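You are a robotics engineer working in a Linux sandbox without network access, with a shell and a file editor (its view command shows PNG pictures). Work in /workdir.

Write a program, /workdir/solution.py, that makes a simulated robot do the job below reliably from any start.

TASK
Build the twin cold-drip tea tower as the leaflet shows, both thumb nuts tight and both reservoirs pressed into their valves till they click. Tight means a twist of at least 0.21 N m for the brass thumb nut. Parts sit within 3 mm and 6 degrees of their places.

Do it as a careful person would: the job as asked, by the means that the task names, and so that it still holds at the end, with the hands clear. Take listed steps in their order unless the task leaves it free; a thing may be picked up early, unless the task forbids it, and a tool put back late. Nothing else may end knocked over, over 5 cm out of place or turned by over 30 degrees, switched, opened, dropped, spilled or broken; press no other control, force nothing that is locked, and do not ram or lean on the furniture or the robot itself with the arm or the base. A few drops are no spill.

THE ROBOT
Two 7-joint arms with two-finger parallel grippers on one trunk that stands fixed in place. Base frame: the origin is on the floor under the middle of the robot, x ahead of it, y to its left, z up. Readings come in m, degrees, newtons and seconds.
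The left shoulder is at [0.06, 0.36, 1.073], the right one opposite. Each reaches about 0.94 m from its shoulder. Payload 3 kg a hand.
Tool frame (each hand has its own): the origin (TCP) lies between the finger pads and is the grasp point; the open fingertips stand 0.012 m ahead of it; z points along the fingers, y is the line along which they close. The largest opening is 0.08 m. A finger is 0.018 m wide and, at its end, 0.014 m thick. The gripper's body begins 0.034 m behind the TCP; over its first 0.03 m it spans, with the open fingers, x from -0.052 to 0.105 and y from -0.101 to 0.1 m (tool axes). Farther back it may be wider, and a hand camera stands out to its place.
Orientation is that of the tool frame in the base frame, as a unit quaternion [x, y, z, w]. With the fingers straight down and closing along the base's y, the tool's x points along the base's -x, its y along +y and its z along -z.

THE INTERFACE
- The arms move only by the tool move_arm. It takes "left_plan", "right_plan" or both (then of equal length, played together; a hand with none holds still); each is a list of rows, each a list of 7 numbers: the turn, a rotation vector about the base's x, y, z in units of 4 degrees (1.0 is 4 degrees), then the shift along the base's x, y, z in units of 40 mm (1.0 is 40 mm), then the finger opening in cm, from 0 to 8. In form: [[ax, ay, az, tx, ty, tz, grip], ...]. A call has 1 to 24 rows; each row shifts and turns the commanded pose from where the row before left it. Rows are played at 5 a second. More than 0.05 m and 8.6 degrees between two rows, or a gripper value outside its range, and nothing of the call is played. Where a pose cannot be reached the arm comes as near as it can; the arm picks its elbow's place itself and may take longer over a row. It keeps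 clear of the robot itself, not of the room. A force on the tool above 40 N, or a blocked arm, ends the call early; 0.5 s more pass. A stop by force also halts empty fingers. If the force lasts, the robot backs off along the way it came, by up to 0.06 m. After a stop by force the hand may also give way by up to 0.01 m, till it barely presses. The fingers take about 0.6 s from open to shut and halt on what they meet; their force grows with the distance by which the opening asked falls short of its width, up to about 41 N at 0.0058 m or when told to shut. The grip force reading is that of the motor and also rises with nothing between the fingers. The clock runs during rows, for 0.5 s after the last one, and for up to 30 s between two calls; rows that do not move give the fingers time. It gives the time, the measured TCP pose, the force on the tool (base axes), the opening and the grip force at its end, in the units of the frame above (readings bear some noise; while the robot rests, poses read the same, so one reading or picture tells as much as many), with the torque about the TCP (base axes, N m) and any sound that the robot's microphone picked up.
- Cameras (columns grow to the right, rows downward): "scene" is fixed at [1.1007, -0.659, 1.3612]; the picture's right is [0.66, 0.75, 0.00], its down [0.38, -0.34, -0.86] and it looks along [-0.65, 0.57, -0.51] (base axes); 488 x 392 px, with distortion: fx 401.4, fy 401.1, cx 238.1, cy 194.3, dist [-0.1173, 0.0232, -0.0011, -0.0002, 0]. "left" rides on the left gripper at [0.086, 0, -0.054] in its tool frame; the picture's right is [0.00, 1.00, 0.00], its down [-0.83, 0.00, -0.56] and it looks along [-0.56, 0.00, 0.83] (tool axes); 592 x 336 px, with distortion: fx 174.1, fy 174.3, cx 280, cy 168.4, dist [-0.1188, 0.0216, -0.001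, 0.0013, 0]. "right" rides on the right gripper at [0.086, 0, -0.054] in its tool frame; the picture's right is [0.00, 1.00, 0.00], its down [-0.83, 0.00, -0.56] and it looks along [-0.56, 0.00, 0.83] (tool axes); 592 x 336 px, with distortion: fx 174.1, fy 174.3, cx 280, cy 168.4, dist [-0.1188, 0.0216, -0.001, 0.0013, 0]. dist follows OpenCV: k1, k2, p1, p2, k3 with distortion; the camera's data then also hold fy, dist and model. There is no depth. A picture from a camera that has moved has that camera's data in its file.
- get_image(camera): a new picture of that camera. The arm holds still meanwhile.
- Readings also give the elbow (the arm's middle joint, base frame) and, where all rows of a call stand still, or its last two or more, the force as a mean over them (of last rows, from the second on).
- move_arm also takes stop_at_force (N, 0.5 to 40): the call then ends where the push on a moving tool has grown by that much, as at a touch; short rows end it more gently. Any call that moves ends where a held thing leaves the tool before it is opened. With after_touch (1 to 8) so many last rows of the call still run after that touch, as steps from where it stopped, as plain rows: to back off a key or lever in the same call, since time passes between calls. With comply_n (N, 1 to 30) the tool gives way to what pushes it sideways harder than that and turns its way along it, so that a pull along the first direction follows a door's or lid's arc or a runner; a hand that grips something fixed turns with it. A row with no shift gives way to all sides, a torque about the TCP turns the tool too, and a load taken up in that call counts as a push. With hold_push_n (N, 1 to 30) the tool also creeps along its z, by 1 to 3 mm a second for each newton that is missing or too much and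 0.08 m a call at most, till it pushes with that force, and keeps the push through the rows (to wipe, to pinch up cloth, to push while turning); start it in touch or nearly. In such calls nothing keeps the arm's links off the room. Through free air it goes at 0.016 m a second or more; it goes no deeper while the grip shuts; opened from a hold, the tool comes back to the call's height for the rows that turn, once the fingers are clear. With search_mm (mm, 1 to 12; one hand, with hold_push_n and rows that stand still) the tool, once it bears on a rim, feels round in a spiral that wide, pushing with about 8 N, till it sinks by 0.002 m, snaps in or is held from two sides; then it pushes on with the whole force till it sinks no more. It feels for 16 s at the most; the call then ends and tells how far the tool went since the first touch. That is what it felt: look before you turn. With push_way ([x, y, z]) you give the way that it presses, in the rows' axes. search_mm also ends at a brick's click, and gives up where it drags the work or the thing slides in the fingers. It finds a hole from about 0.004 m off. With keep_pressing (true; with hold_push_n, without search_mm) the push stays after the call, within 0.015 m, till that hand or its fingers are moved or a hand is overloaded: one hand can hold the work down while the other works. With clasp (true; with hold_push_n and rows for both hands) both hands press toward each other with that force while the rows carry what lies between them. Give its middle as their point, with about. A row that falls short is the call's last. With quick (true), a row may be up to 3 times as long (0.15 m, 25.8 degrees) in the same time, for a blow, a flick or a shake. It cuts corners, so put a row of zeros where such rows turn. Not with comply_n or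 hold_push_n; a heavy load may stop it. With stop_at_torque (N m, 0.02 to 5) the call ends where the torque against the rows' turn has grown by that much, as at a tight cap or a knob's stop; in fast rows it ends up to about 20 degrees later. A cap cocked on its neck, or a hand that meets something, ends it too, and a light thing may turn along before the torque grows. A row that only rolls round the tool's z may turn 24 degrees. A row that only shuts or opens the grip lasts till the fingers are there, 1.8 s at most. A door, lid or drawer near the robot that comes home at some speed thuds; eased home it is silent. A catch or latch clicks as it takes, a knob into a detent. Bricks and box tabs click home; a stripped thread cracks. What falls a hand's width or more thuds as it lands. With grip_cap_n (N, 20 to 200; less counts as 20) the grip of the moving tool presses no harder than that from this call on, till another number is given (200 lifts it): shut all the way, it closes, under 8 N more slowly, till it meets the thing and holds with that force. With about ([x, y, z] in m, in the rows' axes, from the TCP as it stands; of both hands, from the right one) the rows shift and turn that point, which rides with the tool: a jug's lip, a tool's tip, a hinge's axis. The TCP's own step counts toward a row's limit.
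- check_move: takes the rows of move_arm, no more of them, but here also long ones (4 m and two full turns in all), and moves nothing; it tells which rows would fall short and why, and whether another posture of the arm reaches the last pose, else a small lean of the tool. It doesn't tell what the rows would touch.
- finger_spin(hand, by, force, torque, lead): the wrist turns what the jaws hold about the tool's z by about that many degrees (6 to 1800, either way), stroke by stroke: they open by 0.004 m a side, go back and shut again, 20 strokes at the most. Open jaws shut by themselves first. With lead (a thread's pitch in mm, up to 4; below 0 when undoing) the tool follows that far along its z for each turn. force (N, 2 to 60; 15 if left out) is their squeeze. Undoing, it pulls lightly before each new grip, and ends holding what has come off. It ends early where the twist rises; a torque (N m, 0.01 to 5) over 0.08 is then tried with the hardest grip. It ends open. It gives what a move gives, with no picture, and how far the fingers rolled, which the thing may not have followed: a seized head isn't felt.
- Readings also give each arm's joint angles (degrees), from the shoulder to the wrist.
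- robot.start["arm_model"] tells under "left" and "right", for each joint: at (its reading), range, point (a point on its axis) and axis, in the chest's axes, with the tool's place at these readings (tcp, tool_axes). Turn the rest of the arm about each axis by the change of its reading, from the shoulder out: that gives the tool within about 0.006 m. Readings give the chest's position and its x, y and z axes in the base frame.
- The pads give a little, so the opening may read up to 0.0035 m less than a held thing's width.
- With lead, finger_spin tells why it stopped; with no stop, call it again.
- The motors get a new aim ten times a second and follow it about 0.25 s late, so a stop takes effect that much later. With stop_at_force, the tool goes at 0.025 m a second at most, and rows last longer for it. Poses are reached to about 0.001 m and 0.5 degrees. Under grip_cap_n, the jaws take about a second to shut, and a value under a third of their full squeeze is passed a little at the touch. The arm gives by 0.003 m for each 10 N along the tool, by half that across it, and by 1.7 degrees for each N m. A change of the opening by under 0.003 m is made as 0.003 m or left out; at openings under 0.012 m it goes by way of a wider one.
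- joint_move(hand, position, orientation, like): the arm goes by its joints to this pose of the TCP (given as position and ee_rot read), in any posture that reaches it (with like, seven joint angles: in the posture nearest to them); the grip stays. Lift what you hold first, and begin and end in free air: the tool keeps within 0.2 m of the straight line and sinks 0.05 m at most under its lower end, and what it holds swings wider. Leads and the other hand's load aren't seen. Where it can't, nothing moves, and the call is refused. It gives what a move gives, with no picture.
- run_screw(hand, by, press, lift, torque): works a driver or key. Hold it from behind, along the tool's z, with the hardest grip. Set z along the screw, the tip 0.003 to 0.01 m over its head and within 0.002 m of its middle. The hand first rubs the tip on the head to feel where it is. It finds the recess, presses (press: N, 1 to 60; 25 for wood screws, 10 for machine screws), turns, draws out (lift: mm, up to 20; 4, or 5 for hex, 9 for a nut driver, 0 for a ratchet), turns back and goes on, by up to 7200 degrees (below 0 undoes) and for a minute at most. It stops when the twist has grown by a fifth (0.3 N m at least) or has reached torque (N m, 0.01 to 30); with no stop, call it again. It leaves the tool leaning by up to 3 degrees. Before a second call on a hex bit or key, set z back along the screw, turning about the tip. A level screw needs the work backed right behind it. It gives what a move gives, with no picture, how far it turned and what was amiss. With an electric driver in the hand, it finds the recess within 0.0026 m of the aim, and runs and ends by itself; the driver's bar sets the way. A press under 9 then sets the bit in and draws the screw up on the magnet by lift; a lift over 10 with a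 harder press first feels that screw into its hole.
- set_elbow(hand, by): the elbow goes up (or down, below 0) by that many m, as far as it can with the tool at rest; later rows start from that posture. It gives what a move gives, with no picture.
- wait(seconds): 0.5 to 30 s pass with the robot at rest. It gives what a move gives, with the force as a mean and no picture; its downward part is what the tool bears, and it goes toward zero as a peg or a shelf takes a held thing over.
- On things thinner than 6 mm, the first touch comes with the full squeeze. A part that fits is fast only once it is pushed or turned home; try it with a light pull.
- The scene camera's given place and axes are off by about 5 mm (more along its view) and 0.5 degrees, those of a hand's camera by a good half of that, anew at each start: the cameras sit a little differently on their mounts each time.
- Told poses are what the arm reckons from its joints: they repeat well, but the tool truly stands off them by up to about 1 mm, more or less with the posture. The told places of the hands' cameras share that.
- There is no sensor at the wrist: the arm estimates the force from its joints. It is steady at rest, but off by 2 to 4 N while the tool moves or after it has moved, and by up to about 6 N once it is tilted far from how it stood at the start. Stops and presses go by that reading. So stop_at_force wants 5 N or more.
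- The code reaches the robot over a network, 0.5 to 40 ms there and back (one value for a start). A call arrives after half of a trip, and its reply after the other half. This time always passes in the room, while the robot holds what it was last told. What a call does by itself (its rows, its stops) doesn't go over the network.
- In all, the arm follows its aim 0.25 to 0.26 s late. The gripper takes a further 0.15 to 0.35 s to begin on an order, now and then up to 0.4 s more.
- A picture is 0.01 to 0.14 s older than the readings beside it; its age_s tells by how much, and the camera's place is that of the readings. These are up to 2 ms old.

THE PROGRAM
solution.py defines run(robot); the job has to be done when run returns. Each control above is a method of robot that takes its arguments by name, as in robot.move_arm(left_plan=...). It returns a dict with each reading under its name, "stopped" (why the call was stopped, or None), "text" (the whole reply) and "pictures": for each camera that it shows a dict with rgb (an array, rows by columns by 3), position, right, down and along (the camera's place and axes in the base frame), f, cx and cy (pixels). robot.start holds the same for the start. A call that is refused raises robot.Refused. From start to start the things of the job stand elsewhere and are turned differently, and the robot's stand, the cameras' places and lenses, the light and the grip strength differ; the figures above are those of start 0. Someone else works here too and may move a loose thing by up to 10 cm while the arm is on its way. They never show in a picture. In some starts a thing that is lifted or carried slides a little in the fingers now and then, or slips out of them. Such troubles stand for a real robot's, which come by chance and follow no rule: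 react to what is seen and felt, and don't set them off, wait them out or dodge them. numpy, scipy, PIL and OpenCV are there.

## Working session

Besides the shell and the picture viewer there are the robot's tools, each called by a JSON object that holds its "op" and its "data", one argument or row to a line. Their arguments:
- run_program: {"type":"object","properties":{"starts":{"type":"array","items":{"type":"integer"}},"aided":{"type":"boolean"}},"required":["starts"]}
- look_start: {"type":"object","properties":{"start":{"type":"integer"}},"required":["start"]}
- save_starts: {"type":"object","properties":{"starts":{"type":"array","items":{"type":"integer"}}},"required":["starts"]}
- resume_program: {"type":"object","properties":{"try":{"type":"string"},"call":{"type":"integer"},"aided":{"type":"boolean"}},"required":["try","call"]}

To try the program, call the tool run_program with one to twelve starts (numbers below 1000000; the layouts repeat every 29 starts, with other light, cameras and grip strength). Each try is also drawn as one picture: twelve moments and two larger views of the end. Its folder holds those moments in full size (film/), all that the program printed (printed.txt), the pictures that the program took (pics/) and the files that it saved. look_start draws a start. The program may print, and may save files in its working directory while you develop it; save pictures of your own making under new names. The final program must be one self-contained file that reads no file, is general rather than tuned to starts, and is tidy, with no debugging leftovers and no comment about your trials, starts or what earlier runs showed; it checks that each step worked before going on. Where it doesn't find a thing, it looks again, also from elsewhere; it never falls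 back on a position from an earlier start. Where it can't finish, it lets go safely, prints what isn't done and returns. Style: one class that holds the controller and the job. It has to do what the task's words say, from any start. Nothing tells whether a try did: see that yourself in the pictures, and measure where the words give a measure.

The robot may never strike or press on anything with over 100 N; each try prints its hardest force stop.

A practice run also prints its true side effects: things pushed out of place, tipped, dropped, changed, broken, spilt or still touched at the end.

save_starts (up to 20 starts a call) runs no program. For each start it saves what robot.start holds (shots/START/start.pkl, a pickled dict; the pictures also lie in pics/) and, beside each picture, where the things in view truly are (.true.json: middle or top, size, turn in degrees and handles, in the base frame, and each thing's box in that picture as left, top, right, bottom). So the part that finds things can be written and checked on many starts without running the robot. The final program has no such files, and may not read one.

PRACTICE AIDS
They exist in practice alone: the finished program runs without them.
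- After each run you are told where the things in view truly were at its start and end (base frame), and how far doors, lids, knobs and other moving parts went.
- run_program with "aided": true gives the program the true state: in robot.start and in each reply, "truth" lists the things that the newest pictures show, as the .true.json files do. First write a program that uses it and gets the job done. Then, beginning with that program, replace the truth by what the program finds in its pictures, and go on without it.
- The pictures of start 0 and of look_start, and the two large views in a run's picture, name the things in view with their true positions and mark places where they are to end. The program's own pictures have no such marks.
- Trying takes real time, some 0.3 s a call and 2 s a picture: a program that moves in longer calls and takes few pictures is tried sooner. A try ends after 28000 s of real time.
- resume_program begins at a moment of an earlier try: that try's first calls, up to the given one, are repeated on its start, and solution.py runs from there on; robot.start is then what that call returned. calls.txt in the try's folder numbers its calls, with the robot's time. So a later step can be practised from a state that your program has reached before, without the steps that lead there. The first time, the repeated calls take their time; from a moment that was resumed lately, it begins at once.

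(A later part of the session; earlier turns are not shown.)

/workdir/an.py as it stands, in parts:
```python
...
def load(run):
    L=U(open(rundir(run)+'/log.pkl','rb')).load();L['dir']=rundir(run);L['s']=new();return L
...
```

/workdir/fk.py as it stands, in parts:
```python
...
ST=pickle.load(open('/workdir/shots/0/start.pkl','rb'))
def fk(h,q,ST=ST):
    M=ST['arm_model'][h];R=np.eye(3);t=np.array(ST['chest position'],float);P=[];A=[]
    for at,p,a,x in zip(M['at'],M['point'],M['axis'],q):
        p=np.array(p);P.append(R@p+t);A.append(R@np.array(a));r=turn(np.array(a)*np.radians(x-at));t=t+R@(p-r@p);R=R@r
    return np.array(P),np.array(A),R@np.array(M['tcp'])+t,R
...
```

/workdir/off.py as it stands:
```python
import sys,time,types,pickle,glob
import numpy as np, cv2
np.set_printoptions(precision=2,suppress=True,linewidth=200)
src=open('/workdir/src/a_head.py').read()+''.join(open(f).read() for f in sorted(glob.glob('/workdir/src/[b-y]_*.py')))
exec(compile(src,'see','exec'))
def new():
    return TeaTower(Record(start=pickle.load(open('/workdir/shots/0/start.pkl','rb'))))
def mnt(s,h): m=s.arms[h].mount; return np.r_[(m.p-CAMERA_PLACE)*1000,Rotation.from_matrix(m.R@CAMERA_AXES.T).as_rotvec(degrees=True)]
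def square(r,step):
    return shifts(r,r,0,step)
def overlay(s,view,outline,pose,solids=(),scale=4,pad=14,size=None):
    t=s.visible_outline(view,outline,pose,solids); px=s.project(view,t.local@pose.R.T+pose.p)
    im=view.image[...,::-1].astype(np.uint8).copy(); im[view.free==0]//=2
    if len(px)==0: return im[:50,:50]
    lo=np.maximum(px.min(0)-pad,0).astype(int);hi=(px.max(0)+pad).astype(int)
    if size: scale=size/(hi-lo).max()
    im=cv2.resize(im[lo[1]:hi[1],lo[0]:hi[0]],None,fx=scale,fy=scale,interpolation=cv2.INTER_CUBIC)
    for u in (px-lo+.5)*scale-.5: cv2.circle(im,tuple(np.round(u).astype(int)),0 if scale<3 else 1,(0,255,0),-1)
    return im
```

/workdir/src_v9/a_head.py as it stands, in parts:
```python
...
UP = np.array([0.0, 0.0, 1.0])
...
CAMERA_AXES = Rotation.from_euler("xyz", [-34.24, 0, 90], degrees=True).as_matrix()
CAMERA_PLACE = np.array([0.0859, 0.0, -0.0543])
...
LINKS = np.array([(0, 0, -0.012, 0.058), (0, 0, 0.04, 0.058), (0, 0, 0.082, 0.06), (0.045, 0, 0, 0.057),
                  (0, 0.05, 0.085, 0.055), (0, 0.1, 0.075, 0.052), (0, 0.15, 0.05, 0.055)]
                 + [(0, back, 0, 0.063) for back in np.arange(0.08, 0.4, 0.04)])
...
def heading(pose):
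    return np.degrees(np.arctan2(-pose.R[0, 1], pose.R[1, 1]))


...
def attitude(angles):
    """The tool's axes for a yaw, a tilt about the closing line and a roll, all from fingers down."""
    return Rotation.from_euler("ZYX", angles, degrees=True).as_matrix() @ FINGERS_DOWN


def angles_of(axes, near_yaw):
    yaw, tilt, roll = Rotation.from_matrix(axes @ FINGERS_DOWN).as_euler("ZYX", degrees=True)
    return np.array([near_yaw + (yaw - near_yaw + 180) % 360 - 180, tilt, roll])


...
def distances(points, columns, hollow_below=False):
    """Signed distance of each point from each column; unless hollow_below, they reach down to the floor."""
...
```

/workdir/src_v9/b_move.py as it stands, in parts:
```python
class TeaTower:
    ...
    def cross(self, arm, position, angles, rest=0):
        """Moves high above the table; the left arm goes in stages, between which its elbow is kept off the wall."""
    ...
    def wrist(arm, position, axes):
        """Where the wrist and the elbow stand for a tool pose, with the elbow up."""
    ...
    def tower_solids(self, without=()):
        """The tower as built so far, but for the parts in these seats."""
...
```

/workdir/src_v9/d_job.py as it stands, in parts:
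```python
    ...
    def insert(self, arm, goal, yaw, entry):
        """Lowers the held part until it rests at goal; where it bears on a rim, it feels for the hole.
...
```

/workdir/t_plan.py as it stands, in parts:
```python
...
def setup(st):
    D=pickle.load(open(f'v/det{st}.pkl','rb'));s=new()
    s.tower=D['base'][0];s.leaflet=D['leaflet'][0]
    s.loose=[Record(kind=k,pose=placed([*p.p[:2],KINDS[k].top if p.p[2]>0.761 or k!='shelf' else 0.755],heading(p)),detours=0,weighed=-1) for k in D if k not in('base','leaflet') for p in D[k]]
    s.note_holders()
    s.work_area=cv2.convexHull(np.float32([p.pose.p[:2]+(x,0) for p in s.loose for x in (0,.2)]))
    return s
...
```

View /workdir/runs/034_start117/film.png

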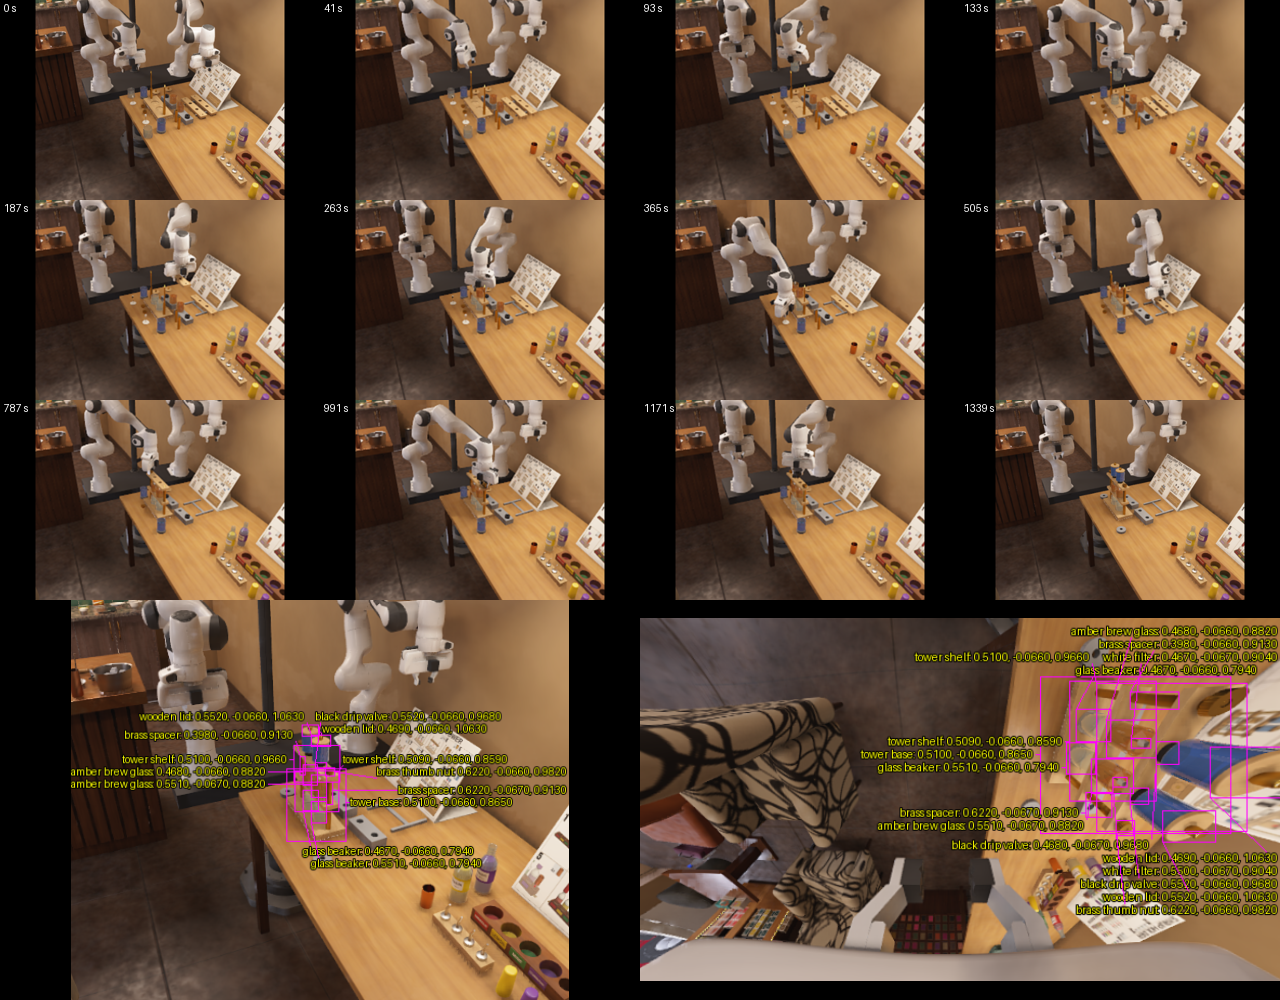

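```bash
cd /workdir; export OMP_NUM_THREADS=1; cat > /tmp/p1.py <<'E'
import sys;sys.path.insert(0,'/workdir')
from t_plan import *
import json
def pose(f):
    j=json.load(open(f));u,_,vt=np.linalg.svd(np.c_[j['right'],j['down'],j['along']]);R=u@vt@CAMERA_AXES.T
    return np.array(j['position'])-R@CAMERA_PLACE,R
if __name__=='__main__':
  for n in sys.argv[2:]:
    f=glob.glob(f'/workdir/runs/{sys.argv[1]}/pics/{n}_*.json')[0];p,R=pose(f)
    print(n,f.split('_')[-1],(p*1e3).round(),angles_of(R,0).round(1))
E
python /tmp/p1.py 034_start117 441 443 446 448 504 506 535 564 566 569 571; cat runs/034_start117/pics/506_right.json; cat fk.py | head -50; sed -n '/SURVEY/{p;q}' runs/021_start30/printed.txt
```

```text
441 right.json [ 525. -166.  899.] [110.8 -24.   -0.1]
443 right.json [ 525. -165.  799.] [110.8 -24.   -0.1]
446 right.json [ 525. -166.  760.] [110.6 -24.    0.4]
448 right.json [ 525. -166.  760.] [110.6 -24.    0.4]
504 right.json [ 453. -152.  899.] [ 99.9 -24.2   0.1]
506 right.json [ 453. -152.  800.] [100.2 -24.   -0.2]
535 right.json [ 452. -151.  900.] [ 63.8 -16.    0.1]
564 right.json [ 453. -151.  903.] [120.3 -27.8  -0.1]
566 right.json [ 453. -152.  803.] [119.8 -28.    0. ]
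569 right.json [ 453. -152.  763.] [120.3 -28.    0.2]
571 right.json [ 453. -152.  763.] [120.3 -28.    0.2]
{"position": [0.4701, -0.2511, 0.8144], "right": [-0.9845, -0.175, -0.0037], "down": [-0.0953, 0.5183, 0.8499], "along": [-0.1468, 0.8371, -0.527], "f": 174.1, "cx": 280.0, "cy": 168.4, "fy": 174.3, "dist": [-0.1188, 0.0216, -0.001, 0.0013, 0], "model": "radial", "age_s": 0.036}from an import *
ST=pickle.load(open('/workdir/shots/0/start.pkl','rb'))
def fk(h,q,ST=ST):
    M=ST['arm_model'][h];R=np.eye(3);t=np.array(ST['chest position'],float);P=[];A=[]
    for at,p,a,x in zip(M['at'],M['point'],M['axis'],q):
        p=np.array(p);P.append(R@p+t);A.append(R@np.array(a));r=turn(np.array(a)*np.radians(x-at));t=t+R@(p-r@p);R=R@r
    return np.array(P),np.array(A),R@np.array(M['tcp'])+t,R
if __name__=='__main__':
    print(ST['arm_model'])
    for q,rod in (([23.7, 57.3, 7.4, 68.5, -9.1, 38.1, 4.3],(0.622,-0.066,0.99)),([9.4, 39.1, 23.2, 103.7, -21.8, 34.1, -2.8],(0.479,0.007,0.99))):
        P,A,t,R=fk('left',q);print(P.round(3),A,t.round(3))
        d=np.array(rod)-P[5];print('rod in link5: along forearm',(d@A[4]*1000).round(),'j6 axis',(d@A[5]*1000).round(),'third',(d@np.cross(A[4],A[5])*1000).round())
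SURVEY #35 tower [508.9 -66.6 766. ] 0.07 beak(277,-183) beak(761,-241) shel(611,252) shel(615,166) brew(528,48) brew(638,45) filt(626,-201) filt(372,-202) spac(770,-34) spac(695,-14) nut(450,-153) nut(522,-167) valv(727,51) valv(438,39) rese(746,-145) rese(321,-96) lid(300,122) lid(300,14)
```

```bash
cd /workdir; python - <<'E'
import cv2,numpy as np
P='runs/034_start117/pics/%d_right.png'
cv2.imwrite('v/s1.png',np.vstack([np.hstack([cv2.imread(P%a),cv2.imread(P%b)]) for a,b in((504,506),(535,564),(566,569))]))
E
```

```text
(no output)
```

View /workdir/v/s1.png

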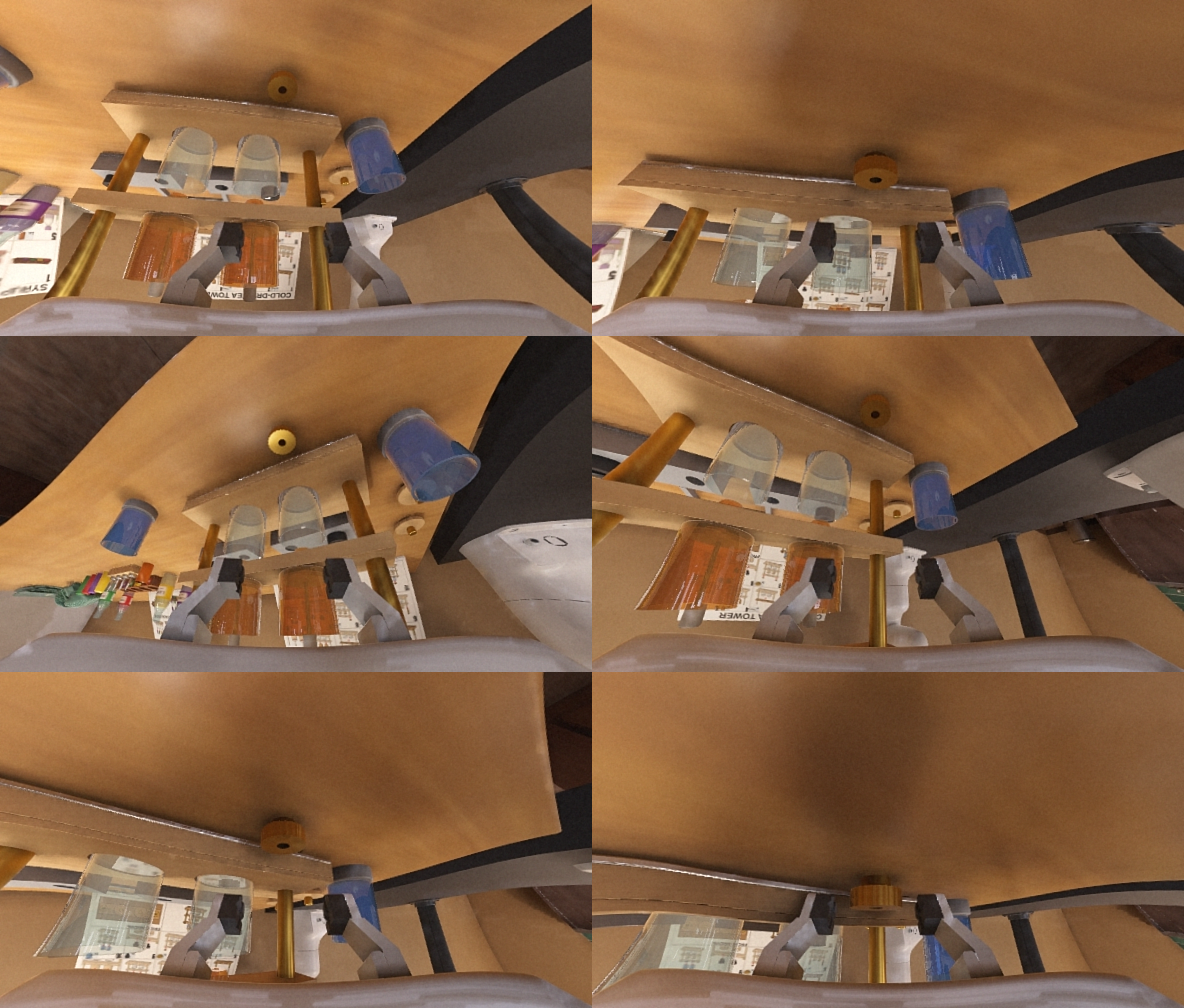

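```bash
cd /workdir; export OMP_NUM_THREADS=1; cat > /tmp/p2.py <<'E'
import sys;sys.path.insert(0,'/workdir')
from t_plan import *
from fk import fk,ST
from scipy.optimize import least_squares
s=setup(1)
for x in s.seats: x.filled=x.step<6
print(s.tower.p,heading(s.tower))
arm=s.arms['right']
for z,a in ((.76,(110.6,-24,0,525,-166)),(.76,(100,-24,0,453,-152)),(.775,(100,-24,0,453,-152)),(.80,(100,-24,0,453,-152)),(.8,(64,-16,0,452,-151)),(.83,(64,-16,0,452,-151)),(.76,(64,-16,0,452,-151)),(.763,(120,-28,0,453,-152))):
    p=np.array([a[3]/1e3,a[4]/1e3,z]);R=attitude(a[:3]);w=s.wrist(arm,p,R)
    c=w.centre+LINKS[:,:3]@[w.out,-w.forearm,-arm.side*w.left]
    d=distances(c,s.tower_solids())-LINKS[:,3:]
    print(z,a,'centre',(w.centre*1e3).round(),'out',w.out,'left',w.left,'forearm',w.forearm,'skew %.2f'%(w.forearm@w.left),'elbow',w.elbow,'\n   gaps',(d.min(1)*1e3).round(),d.argmin(1))
    M=ST['arm_model']['right']
    for q3 in (0,-12,12):
        def f(x):
            q=np.insert(x,2,q3);P,A,t,Rr=fk('right',q);return np.r_[(t-p)*10,Rotation.from_matrix(Rr@np.array(M['tool_axes']).T@R.T).as_rotvec()]
        r=least_squares(f,[-30,20,130,0,50,-60]);q=np.insert(r.x,2,q3);P,A,t,Rr=fk('right',q)
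        print('    q',q.round(),'res %.3f'%np.abs(r.fun).max(),'P5',(P[5]*1e3).round(),'A4',A[4],'A5',A[5],'P3',P[3])
print(M)
E
python /tmp/p2.py; python - <<'E'
import cv2,numpy as np
ims=[cv2.imread('/workdir/runs/034_start117/film/'+n) for n in('11_1339s.png','00_0s.png','08_787s.png','06_365s.png')];print(ims[0].shape)
ims=[cv2.resize(i[:220,:330],None,fx=2.2,fy=2.2,interpolation=cv2.INTER_CUBIC) for i in ims]
cv2.imwrite('/workdir/v/s1.png',np.vstack([np.hstack(ims[:2]),np.hstack(ims[2:])]))
E
```

```text
[ 0.51 -0.06  0.77] 0.05891573884749721
0.76 (110.6, -24, 0, 525, -166) centre [ 468. -242.  964.] out [ 0.98 -0.04 -0.17] left [0.1  0.92 0.37] forearm [ 0.29  0.08 -0.95] skew -0.25 elbow [ 0.28 -0.3   1.3 ] 
   gaps [105.  57.  19.  97.  49.  94. 138. 109. 130. 156. 185. 216. 249. 282. 316.] [20 20 20 20 20 20 20 20 20 20 20 20 20  1  1]
    q [  20.   30.    0.  129.   51.   32. -137.] res 0.000 P5 [ 478. -211.  975.] A4 [ 0.34  0.12 -0.93] A5 [0.47 0.84 0.28] P3 [ 0.28 -0.28  1.3 ]
    q [  32.   31.  -12.  128.   58.   36. -141.] res 0.000 P5 [ 481. -205.  977.] A4 [ 0.38  0.04 -0.93] A5 [0.53 0.81 0.25] P3 [ 0.27 -0.25  1.3 ]
    q [   7.   31.   12.  130.   42.   27. -132.] res 0.000 P5 [ 474. -218.  973.] A4 [ 0.29  0.2  -0.93] A5 [0.38 0.87 0.3 ] P3 [ 0.29 -0.31  1.3 ]
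0.76 (100, -24, 0, 453, -152) centre [ 381. -227.  959.] out [ 0.99 -0.09 -0.11] left [0.13 0.91 0.39] forearm [ 0.14  0.06 -0.99] skew -0.31 elbow [ 0.25 -0.28  1.33] 
   gaps [ 91.  43.   5.  85.  38.  84. 129.  94. 116. 144. 175. 209. 244. 279. 315.] [20 20 20 20 20 20 20 20 20 20 20 20 20  1  1]
    q [  27.   25.    0.  140.   72.   24. -142.] res 0.000 P5 [ 403. -182.  977.] A4 [ 0.23  0.12 -0.96] A5 [0.68 0.69 0.25] P3 [ 0.24 -0.27  1.33]
    q [  20.   42.  -12.  120. -116.  -36.   32.] res 0.000 P5 [ 526. -293.  919.] A4 [ 0.33 -0.07 -0.94] A5 [-0.75 -0.63 -0.22] P3 [ 0.32 -0.28  1.25]
    q [  15.   25.   12.  141.   67.   20. -139.] res 0.000 P5 [ 400. -185.  976.] A4 [ 0.19  0.19 -0.96] A5 [0.64 0.72 0.27] P3 [ 0.25 -0.29  1.33]
0.775 (100, -24, 0, 453, -152) centre [ 380. -229.  974.] out [ 0.99 -0.07 -0.11] left [0.11 0.91 0.39] forearm [ 0.17  0.07 -0.98] skew -0.30 elbow [ 0.24 -0.29  1.34] 
   gaps [ 92.  46.  12.  85.  50.  98. 143. 102. 127. 156. 188. 223. 258. 294. 330.] [20 20 20 20 20 20 20 20 20 20 20 20 20  1  1]
    q [  27.   22.    0.  142.   70.   25. -139.] res 0.000 P5 [ 400. -185.  991.] A4 [ 0.25  0.13 -0.96] A5 [0.64 0.72 0.27] P3 [ 0.23 -0.27  1.34]
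    q [  39.   22.  -12.  141.   74.   28. -141.] res 0.000 P5 [ 402. -183.  992.] A4 [ 0.29  0.07 -0.95] A5 [0.67 0.7  0.26] P3 [ 0.22 -0.25  1.33]
    q [  15.   22.   12.  142.   64.   21. -136.] res 0.000 P5 [ 397. -188.  990.] A4 [ 0.21  0.19 -0.96] A5 [0.6  0.75 0.28] P3 [ 0.24 -0.29  1.34]
0.8 (100, -24, 0, 453, -152) centre [ 380. -231.  998.] out [ 0.99 -0.05 -0.1 ] left [0.08 0.92 0.39] forearm [ 0.22  0.09 -0.97] skew -0.28 elbow [ 0.22 -0.3   1.35] 
   gaps [ 96.  54.  27.  88.  71. 120. 165. 118. 146. 177. 211. 246. 282. 319. 355.] [20 20 20 20 20 20 20 20 20 20 20 20 20  1  1]
    q [  27.   17.    0.  144.   64.   26. -134.] res 0.000 P5 [ 395. -191. 1014.] A4 [ 0.29  0.15 -0.95] A5 [0.57 0.77 0.29] P3 [ 0.21 -0.28  1.35]
    q [  39.   18.  -12.  143.   68.   29. -136.] res 0.000 P5 [ 397. -189. 1015.] A4 [ 0.32  0.1  -0.94] A5 [0.6  0.75 0.28] P3 [ 0.21 -0.26  1.35]
    q [  14.   18.   12.  144.   60.   23. -131.] res 0.000 P5 [ 393. -194. 1013.] A4 [ 0.26  0.19 -0.95] A5 [0.53 0.79 0.31] P3 [ 0.22 -0.3   1.35]
0.8 (64, -16, 0, 452, -151) centre [ 341. -215.  985.] out [0.98 0.14 0.16] left [-0.18  0.96  0.22] forearm [ 0.15  0.08 -0.99] skew -0.18 elbow [ 0.21 -0.28  1.35] 
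   gaps [ 84.  42.  16.  63.  56. 103. 149. 104. 132. 163. 197. 233. 269. 306. 342.] [20 20 20 20 20 20 20 20 20 20 20 20 20  1  1]
    q [  16.   29.    0.  125. -141.  -19.   96.] res 0.000 P5 [ 509. -233. 1002.] A4 [ 0.42  0.12 -0.9 ] A5 [-0.33 -0.9  -0.27] P3 [ 0.28 -0.3   1.31]
    q [  48.   18.  -12.  145.   77.   11. -103.] res 0.000 P5 [ 358. -147. 1005.] A4 [ 0.27  0.12 -0.95] A5 [0.62 0.74 0.27] P3 [ 0.19 -0.24  1.35]
    q [ 23.  18.  12. 147.  67.   5. -97.] res 0.000 P5 [ 353. -155. 1002.] A4 [ 0.19  0.2  -0.96] A5 [0.53 0.81 0.27] P3 [ 0.21 -0.28  1.35]
0.83 (64, -16, 0, 452, -151) centre [ 342. -217. 1014.] out [0.97 0.17 0.17] left [-0.2   0.95  0.22] forearm [ 0.22  0.11 -0.97] skew -0.15 elbow [ 0.19 -0.3   1.37] 
   gaps [ 90.  54.  34.  72.  82. 132. 179. 126. 157. 191. 227. 264. 301. 339. 376.] [20 20 20 20 20 20 20 20 20 20 20 20 20 20  1]
    q [ 34.  12.   0. 150.  59.   9. -88.] res 0.000 P5 [ 347. -166. 1028.] A4 [ 0.27  0.18 -0.95] A5 [0.39 0.88 0.28] P3 [ 0.18 -0.28  1.37]
    q [ 46.  12. -12. 149.  64.  11. -91.] res 0.000 P5 [ 349. -162. 1029.] A4 [ 0.29  0.15 -0.94] A5 [0.44 0.85 0.28] P3 [ 0.17 -0.27  1.36]
    q [ 21.  12.  12. 150.  54.   7. -84.] res 0.000 P5 [ 344. -172. 1026.] A4 [ 0.24  0.2  -0.95] A5 [0.32 0.91 0.27] P3 [ 0.19 -0.29  1.37]
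0.76 (64, -16, 0, 452, -151) centre [ 340. -211.  946.] out [0.98 0.1  0.15] left [-0.13  0.96  0.23] forearm [ 0.06  0.03 -1.  ] skew -0.21 elbow [ 0.24 -0.26  1.32] 
   gaps [ 80.  36.   5.  60.  24.  65. 109.  78.  99. 126. 157. 191. 226. 261. 296.] [20 20 20 20 20 20 20 20 20 20 20 20 20  1  1]
    q [  36.   26.    0.  140.   89.    7. -117.] res 0.000 P5 [ 373. -134.  970.] A4 [ 0.2   0.14 -0.97] A5 [0.78 0.58 0.25] P3 [ 0.23 -0.24  1.32]
    q [  23.   33.  -12.  133. -102.  -19.   54.] res 0.000 P5 [ 469. -278.  945.] A4 [ 0.27 -0.05 -0.96] A5 [-0.87 -0.45 -0.22] P3 [ 0.29 -0.28  1.29]
    q [   7.   35.   12.  121. -159.  -14.  113.] res 0.000 P5 [ 514. -209.  968.] A4 [ 0.35  0.22 -0.91] A5 [-0.05 -0.97 -0.25] P3 [ 0.3  -0.31  1.28]
0.763 (120, -28, 0, 453, -152) centre [ 417. -236.  969.] out [ 0.97 -0.01 -0.26] left [0.11 0.91 0.39] forearm [ 0.22  0.08 -0.97] skew -0.29 elbow [ 0.26 -0.29  1.32] 
   gaps [ 99.  52.  16.  89.  51.  97. 141. 106. 128. 156. 186. 219. 253. 288. 324.] [20 20 20 20 20 20 20 20 20 20 20 20 20  1  1]
    q [  23.   25.    0.  138.   56.   34. -149.] res 0.000 P5 [ 429. -202.  981.] A4 [ 0.27  0.12 -0.96] A5 [0.51 0.83 0.24] P3 [ 0.25 -0.28  1.32]
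    q [  36.   26.  -12.  137.   62.   38. -152.] res 0.000 P5 [ 431. -198.  982.] A4 [ 0.31  0.05 -0.95] A5 [0.55 0.8  0.22] P3 [ 0.24 -0.25  1.32]
    q [  11.   26.   12.  138.   50.   30. -145.] res 0.000 P5 [ 426. -207.  979.] A4 [ 0.23  0.18 -0.96] A5 [0.45 0.85 0.27] P3 [ 0.26 -0.3   1.32]
{'at': [5.48, -20.76, 5.34, 143.06, 2.21, 57.63, 9.27], 'range': [[-164.0, 164.0], [-99.0, 99.0], [-164.0, 164.0], [6.0, 174.0], [-164.0, 164.0], [-33.0, 179.0], [-209.0, 119.0]], 'point': [[0.06, -0.36, 0.0], [0.06, -0.36, 0.0], [-0.0515, -0.3707, 0.2955], [0.0242, -0.3557, 0.3246], [0.3874, -0.2931, 0.1887], [0.3874, -0.2931, 0.1887], [0.4742, -0.2789, 0.0817]], 'axis': [[0.0, 0.0, 1.0], [-0.0955, 0.9954, 0.0], [-0.3528, -0.0339, 0.9351], [-0.1818, 0.9828, -0.033], [0.8336, 0.1362, -0.5352], [-0.1615, 0.9869, -0.0005], [0.0002, -0.0004, -1.0]], 'slides': [False, False, False, False, False, False, False], 'tcp': [0.4742, -0.279, -0.0183], 'tool_axes': [[-1.0, -0.0005, -0.0002], [-0.0005, 1.0, -0.0004], [0.0002, -0.0004, -1.0]]}
(400, 640, 3)
```

View /workdir/v/s1.png

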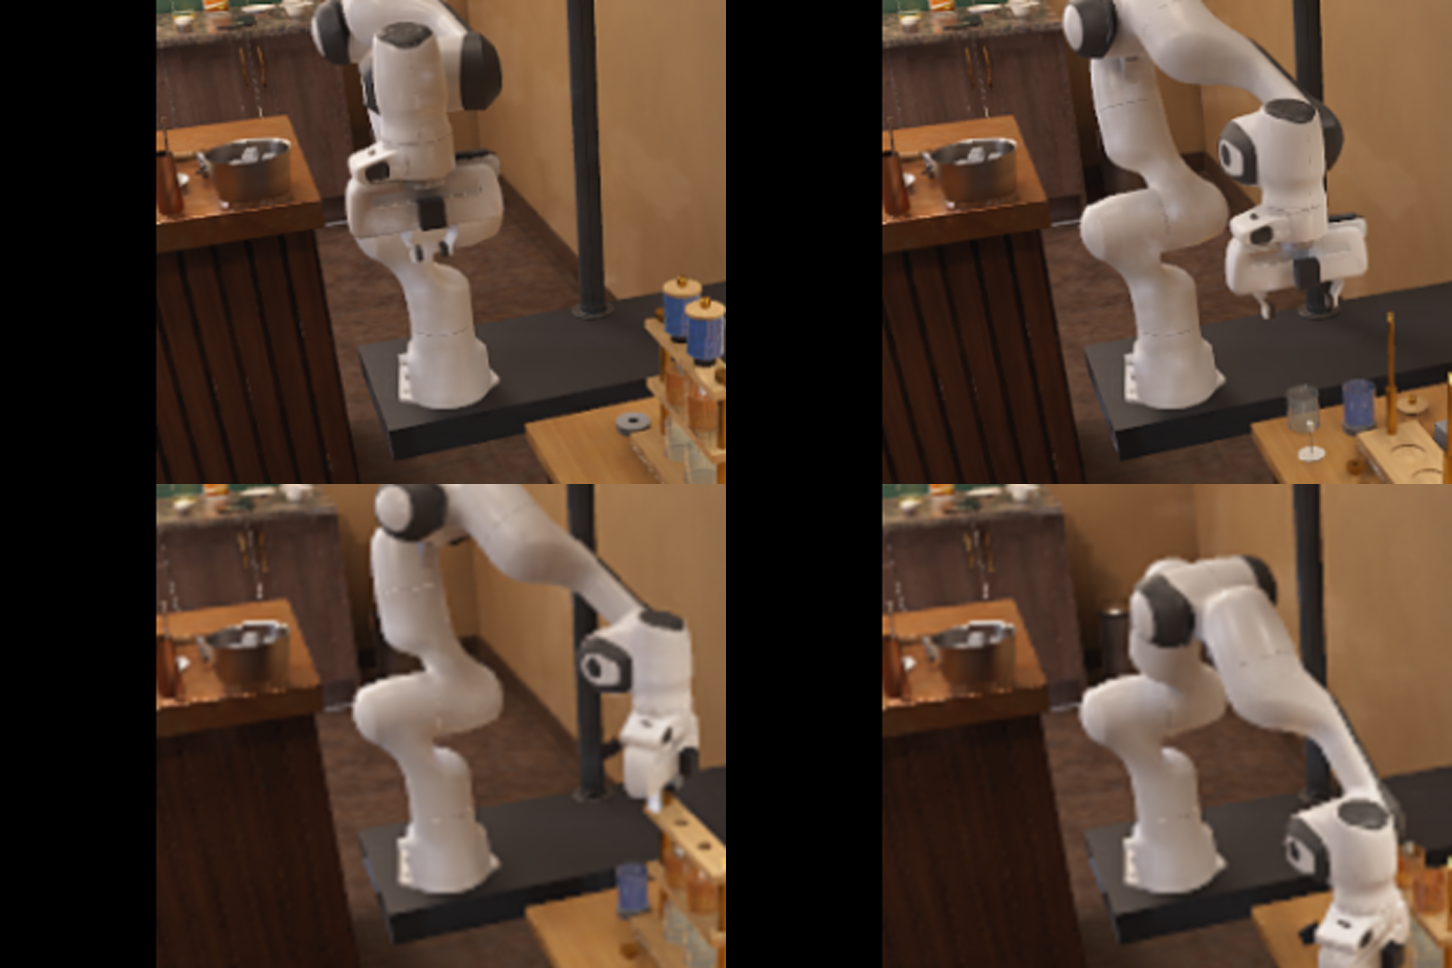

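```bash
cd /workdir; export OMP_NUM_THREADS=1; cat > /tmp/w1.py <<'E'
import sys;sys.path.insert(0,'/workdir')
from fk import *
rows=[]
for d in sorted(glob.glob('/workdir/runs/02[1-9]*')+glob.glob('/workdir/runs/03[0-3]*')):
    run=os.path.basename(d)
    try: L=load(run)
    except Exception: continue
    for lk in L['log']:
        if lk['what']!='look': continue
        h=L['views'][lk['id']][0];P,A,t,R=fk(h,lk['joints']);R=R@np.array(ST['arm_model'][h]['tool_axes']).T
        rows.append((run,lk['id'],h,lk['by'],np.array(lk['joints']),P,A,t,R,lk['got'][1]))
pickle.dump(rows,open('/tmp/w.pkl','wb'));print(len(rows))
E
python /tmp/w1.py; cat > /tmp/w2.py <<'E'
import sys;sys.path.insert(0,'/workdir')
from fk import *
rows=pickle.load(open('/tmp/w.pkl','rb'));s=new()
def wrist2(arm,position,axes,k,n=8):
    down = axes[:, 2]
    forearm = outward = (position - 0.207 * down - arm.shoulder) * (1, 1, 0)
    for i in range(n):
        o = forearm + k * outward / np.linalg.norm(outward)
        o = o - down * (o @ down)
        o /= np.linalg.norm(o)
        out=o if i==0 else (out+o)/np.linalg.norm(out+o)
        centre = position - 0.207 * down - 0.088 * out
        stretch = np.linalg.norm(centre - arm.shoulder)
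        line = (centre - arm.shoulder) / stretch
        lift = (UP - line * line[2]) / np.hypot(*line[:2])
        bend = np.arccos(min(1.0, (stretch ** 2 + 0.3928 ** 2 - 0.3266 ** 2) / (2 * stretch * 0.3928)))
        forearm = line * np.cos(bend + 0.2116) - lift * np.sin(bend + 0.2116)
    return Record(centre=centre, out=out, left=np.cross(out, down), forearm=forearm, stretch=stretch)
if __name__=='__main__':
  out=[]
  for run,i,h,by,q,P,A,t,R,ang in rows:
    a=s.arms[h];w=s.wrist(a,t,R)
    e=[np.linalg.norm(x.centre-P[5])*1e3 for x in (w,wrist2(a,t,R,0),wrist2(a,t,R,.1),wrist2(a,t,R,.3))]
    out.append((e[0],run,i,h,by,q.round(),(t*1e3).round(),np.round(ang),np.round(e),'skew %.2f fo %.2f'%(w.forearm@w.left,w.forearm@w.out)))
  E=np.array([o[8] for o in out]);print(np.percentile(E,[50,90,99,100],axis=0))
  seen=set()
  for o in sorted(out,key=lambda o:-max(o[8])):
    key=(o[1],o[3],*(o[6][:2]//30),*(o[7]//10))
    if key in seen: continue
    seen.add(key);print(*o[1:])
    if len(seen)>45: break
E
python /tmp/w2.py
```

```text
4438
[[  4.   4.   4.   4.]
 [ 15.  14.  13.  14.]
 [ 52.  69.  68.  53.]
 [138. 154. 136. 109.]]
021_start32 475 left insert [ 30.  37. -22. 142. -18. -24.  32.] [573. 272. 762.] [ -1. -27.  -1.] [ 13. 154.  68.  98.] skew -0.16 fo -0.36
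021_start32 467 left insert [ 37.  39. -28. 143. -16. -29.  38.] [571. 267. 763.] [  2. -30.  -1.] [  1. 151. 135.  73.] skew -0.27 fo -0.37
021_start32 398 left misplaced [  0.   7.  38. 135. -42.  -1.  35.] [ 490.  -68. 1023.] [-45. -40.  -0.] [ 53. 148.  79.  53.] skew 0.00 fo -0.06
028_start68 256 right fit_in [ 32.  18.  -1. 125. -13.  -8.  11.] [ 629.    6. 1000.] [ 33. -44.   0.] [ 17. 148.  94.  17.] skew 0.00 fo -0.13
027_start76 470 right insert [ 76.   3. -37. 154.  -5. -18.   6.] [462. -23. 963.] [ 39. -41.  -0.] [  3. 140. 110.  60.] skew 0.03 fo -0.30
021_start32 392 left insert [  17.   16.   20.  121. -117.   -2.  107.] [489. -66. 964.] [-44. -43.  -0.] [138.  99. 104.  46.] skew -0.02 fo -0.28
025_start61 81 left fit_in [ 43.  43. -11. 107. -25. -10.  31.] [643. -83. 852.] [-33. -40.  -0.] [ 29. 113. 136.   5.] skew -0.07 fo -0.18
021_start32 463 left insert [ 32.  37. -27. 141. -29. -27.  38.] [574. 268. 768.] [ -6. -28.  -0.] [ 39. 135.  22. 109.] skew -0.08 fo -0.41
029_start78 93 left fit_in [ 43.  36.  -7. 118. -28.  -6.  31.] [568. -73. 833.] [-36. -31.  -0.] [ 33. 135.  78.  21.] skew -0.05 fo -0.12
027_start76 192 left fit_in [ 38.  36.  -8. 119. -24.  -7.  28.] [616.  -6. 834.] [-29. -32.   0.] [ 27. 131.  90.  13.] skew -0.05 fo -0.13
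021_start32 479 left insert [ 31.  36. -22. 142. -14. -22.  31.] [574. 270. 762.] [  0. -26.   0.] [  3. 130.  85.  67.] skew -0.19 fo -0.31
033_start83 92 left fit_in [ 49.  29. -16. 128. -40. -11.  43.] [536. -38. 853.] [-36. -32.  -0.] [ 50.  85. 129.  31.] skew -0.05 fo -0.19
027_start76 468 right insert [ 74.  -3. -30. 153.  18. -11. -15.] [463. -22. 993.] [ 40. -40.   0.] [ 22. 116. 123.   8.] skew -0.01 fo -0.19
022_start34 433 right insert [ 30. -11.   5. 164.  18.  -6. -14.] [ 451. -133.  965.] [ 30. -33.  -0.] [ 22. 105. 102.  24.] skew 0.01 fo -0.11
027_start76 476 right inspect [ 43.  -7.   3. 152.  28.  -7. -24.] [ 461.  -23. 1024.] [ 40. -41.   0.] [35. 97. 78. 34.] skew -0.00 fo -0.13
021_start32 82 left fit_in [ 26.  45.   9. 103. -26.   1.  15.] [646. -82. 833.] [-41. -32.  -0.] [37. 96. 54. 43.] skew 0.04 fo -0.00
021_start30 349 left approach [  -8.   27.   15.  136. -100.   13.  106.] [517. 243. 770.] [  3. -20.   4.] [92.  4. 20. 55.] skew -0.24 fo -0.12
026_start63 83 left approach [ 37.  26.  -0. 141. -12.  -2.  10.] [466.  34. 793.] [-39. -16.   0.] [15. 83. 11. 14.] skew -0.01 fo -0.04
021_start32 459 left set_down [ 28.  30. -24. 140. -36. -13.  46.] [576. 273. 791.] [ -1. -22.   1.] [38. 33. 81.  4.] skew -0.11 fo -0.20
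021_start39 319 right sweep [-54. -83.  58. 146.  60. 101. -24.] [ 379. -195. 1060.] [-0.  0.  0.] [77. 76. 76. 76.] skew -0.00 fo 0.87
021_start32 408 left approach [-22.  34.  29. 129. -92.  24.  91.] [577. 254. 771.] [  2. -20.   8.] [75.  2. 20. 46.] skew -0.24 fo 0.01
021_start39 274 right sweep [-34. -82.  55. 152.  55.  98. -11.] [ 309. -155. 1059.] [-0. -0. -0.] [75. 75. 75. 75.] skew 0.00 fo 0.89
021_start39 296 right sweep [-42. -82.  56. 150.  57.  99. -17.] [ 339. -171. 1060.] [-0.  0.  0.] [75. 75. 75. 75.] skew -0.00 fo 0.88
028_start68 265 right inspect [ 34.  18.  -3. 125. -12.  -7.  11.] [ 629.    6. 1002.] [ 33. -44.  -1.] [15. 72. 75. 12.] skew 0.01 fo -0.13
021_start39 322 right sweep [-71. -73.  68. 130.  63.  96. -26.] [ 489. -195. 1059.] [-0.  0.  0.] [70. 70. 70. 70.] skew -0.00 fo 0.85
024_start41 741 left tighten [ -12.   99.  119.  109.  -89.  120. -209.] [ 432.  -68. 1047.] [56.  1.  0.] [69. 70. 70. 70.] skew 0.00 fo 0.86
021_start32 381 left view_seat [ 10. -38.  45. 152.  51.  22. -29.] [ 360.   -9. 1121.] [-45. -40.   0.] [64. 69. 68. 67.] skew -0.03 fo 0.24
021_start39 277 right sweep [-53. -69.  64. 139.  57.  91. -17.] [ 419. -155. 1060.] [ 0. -0.  0.] [69. 68. 68. 68.] skew -0.00 fo 0.85
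021_start39 299 right sweep [-61. -71.  66. 135.  60.  92. -20.] [ 449. -170. 1059.] [-0.  0.  0.] [69. 69. 69. 69.] skew -0.00 fo 0.85
027_start76 455 right view_seat [ 15. -56.  38. 164.  52.  32. -27.] [ 327.  -71. 1121.] [ 40. -40.   0.] [63. 65. 65. 64.] skew 0.02 fo 0.36
021_start39 302 right sweep [-80. -64.  76. 117.  61.  90. -20.] [ 560. -170. 1060.] [-0.  0.  0.] [62. 61. 61. 61.] skew -0.00 fo 0.86
021_start39 325 right sweep [-90. -68.  77. 111.  65.  94. -24.] [ 599. -196. 1060.] [ 0. -0. -0.] [62. 62. 62. 62.] skew 0.00 fo 0.87
021_start39 280 right sweep [-73. -62.  75. 122.  58.  87. -17.] [ 529. -155. 1060.] [-0. -0. -0.] [61. 61. 61. 61.] skew -0.00 fo 0.85
021_start39 368 right sweep [-90. -68.  77. 111.  65.  94. -24.] [ 600. -195. 1060.] [ 0. -0. -0.] [61. 61. 61. 61.] skew -0.00 fo 0.87
021_start36 205 left sweep [-12. -58.  46. 154.  39.  77.   7.] [ 310.  145. 1060.] [0. 0. 0.] [52. 52. 52. 52.] skew -0.00 fo 0.89
021_start39 230 right sweep [-20. -56.  48. 153.  39.  77.   0.] [ 339. -170. 1059.] [ 0.  0. -1.] [52. 52. 52. 52.] skew 0.00 fo 0.89
021_start39 283 right sweep [-95. -59.  87. 100.  59.  88. -15.] [ 639. -156. 1059.] [-0.  0.  0.] [52. 52. 52. 52.] skew -0.00 fo 0.89
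021_start39 305 right sweep [-102.  -62.   87.   94.   62.   91.  -17.] [ 669. -171. 1059.] [ 0. -0. -0.] [52. 52. 52. 52.] skew 0.00 fo 0.91
028_start68 566 left approach [ 50.  20.  -8. 144. -28.  -1.  37.] [409.  -1. 816.] [-34. -16.   0.] [28. 51.  0. 18.] skew -0.06 fo -0.02
021_start36 206 right sweep [-11. -57.  44. 155.  37.  76.   6.] [ 309. -155. 1059.] [ 0.  0. -0.] [50. 50. 50. 50.] skew 0.00 fo 0.89
021_start39 295 left sweep [-18. -54.  47. 152.  38.  75.   3.] [ 339.  159. 1060.] [0. 0. 0.] [50. 50. 50. 50.] skew -0.00 fo 0.89
028_start68 568 left grip [ 50.  20.  -8. 144. -28.  -1.  37.] [409.  -0. 815.] [-34. -16.   0.] [28. 50.  0. 18.] skew -0.06 fo -0.02
021_start39 328 right sweep [-111.  -67.   86.   86.   67.   95.  -18.] [ 709. -195. 1059.] [-0. -0. -0.] [49. 49. 49. 49.] skew -0.00 fo 0.93
026_start37 311 left approach [ 30.  49. -14. 104.  -8.   2.  32.] [735. 151. 767.] [  2. -27.  -0.] [ 2. 49. 35. 18.] skew -0.13 fo 0.07
021_start32 593 right sweep [-28. -51.  48. 150.  37.  73.  -5.] [ 380. -196. 1060.] [0. 0. 0.] [48. 48. 48. 48.] skew -0.00 fo 0.87
021_start36 171 left sweep [-15. -52.  45. 152.  36.  73.   5.] [ 340.  160. 1061.] [ 0. -0. -0.] [47. 47. 47. 47.] skew 0.00 fo 0.88
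```

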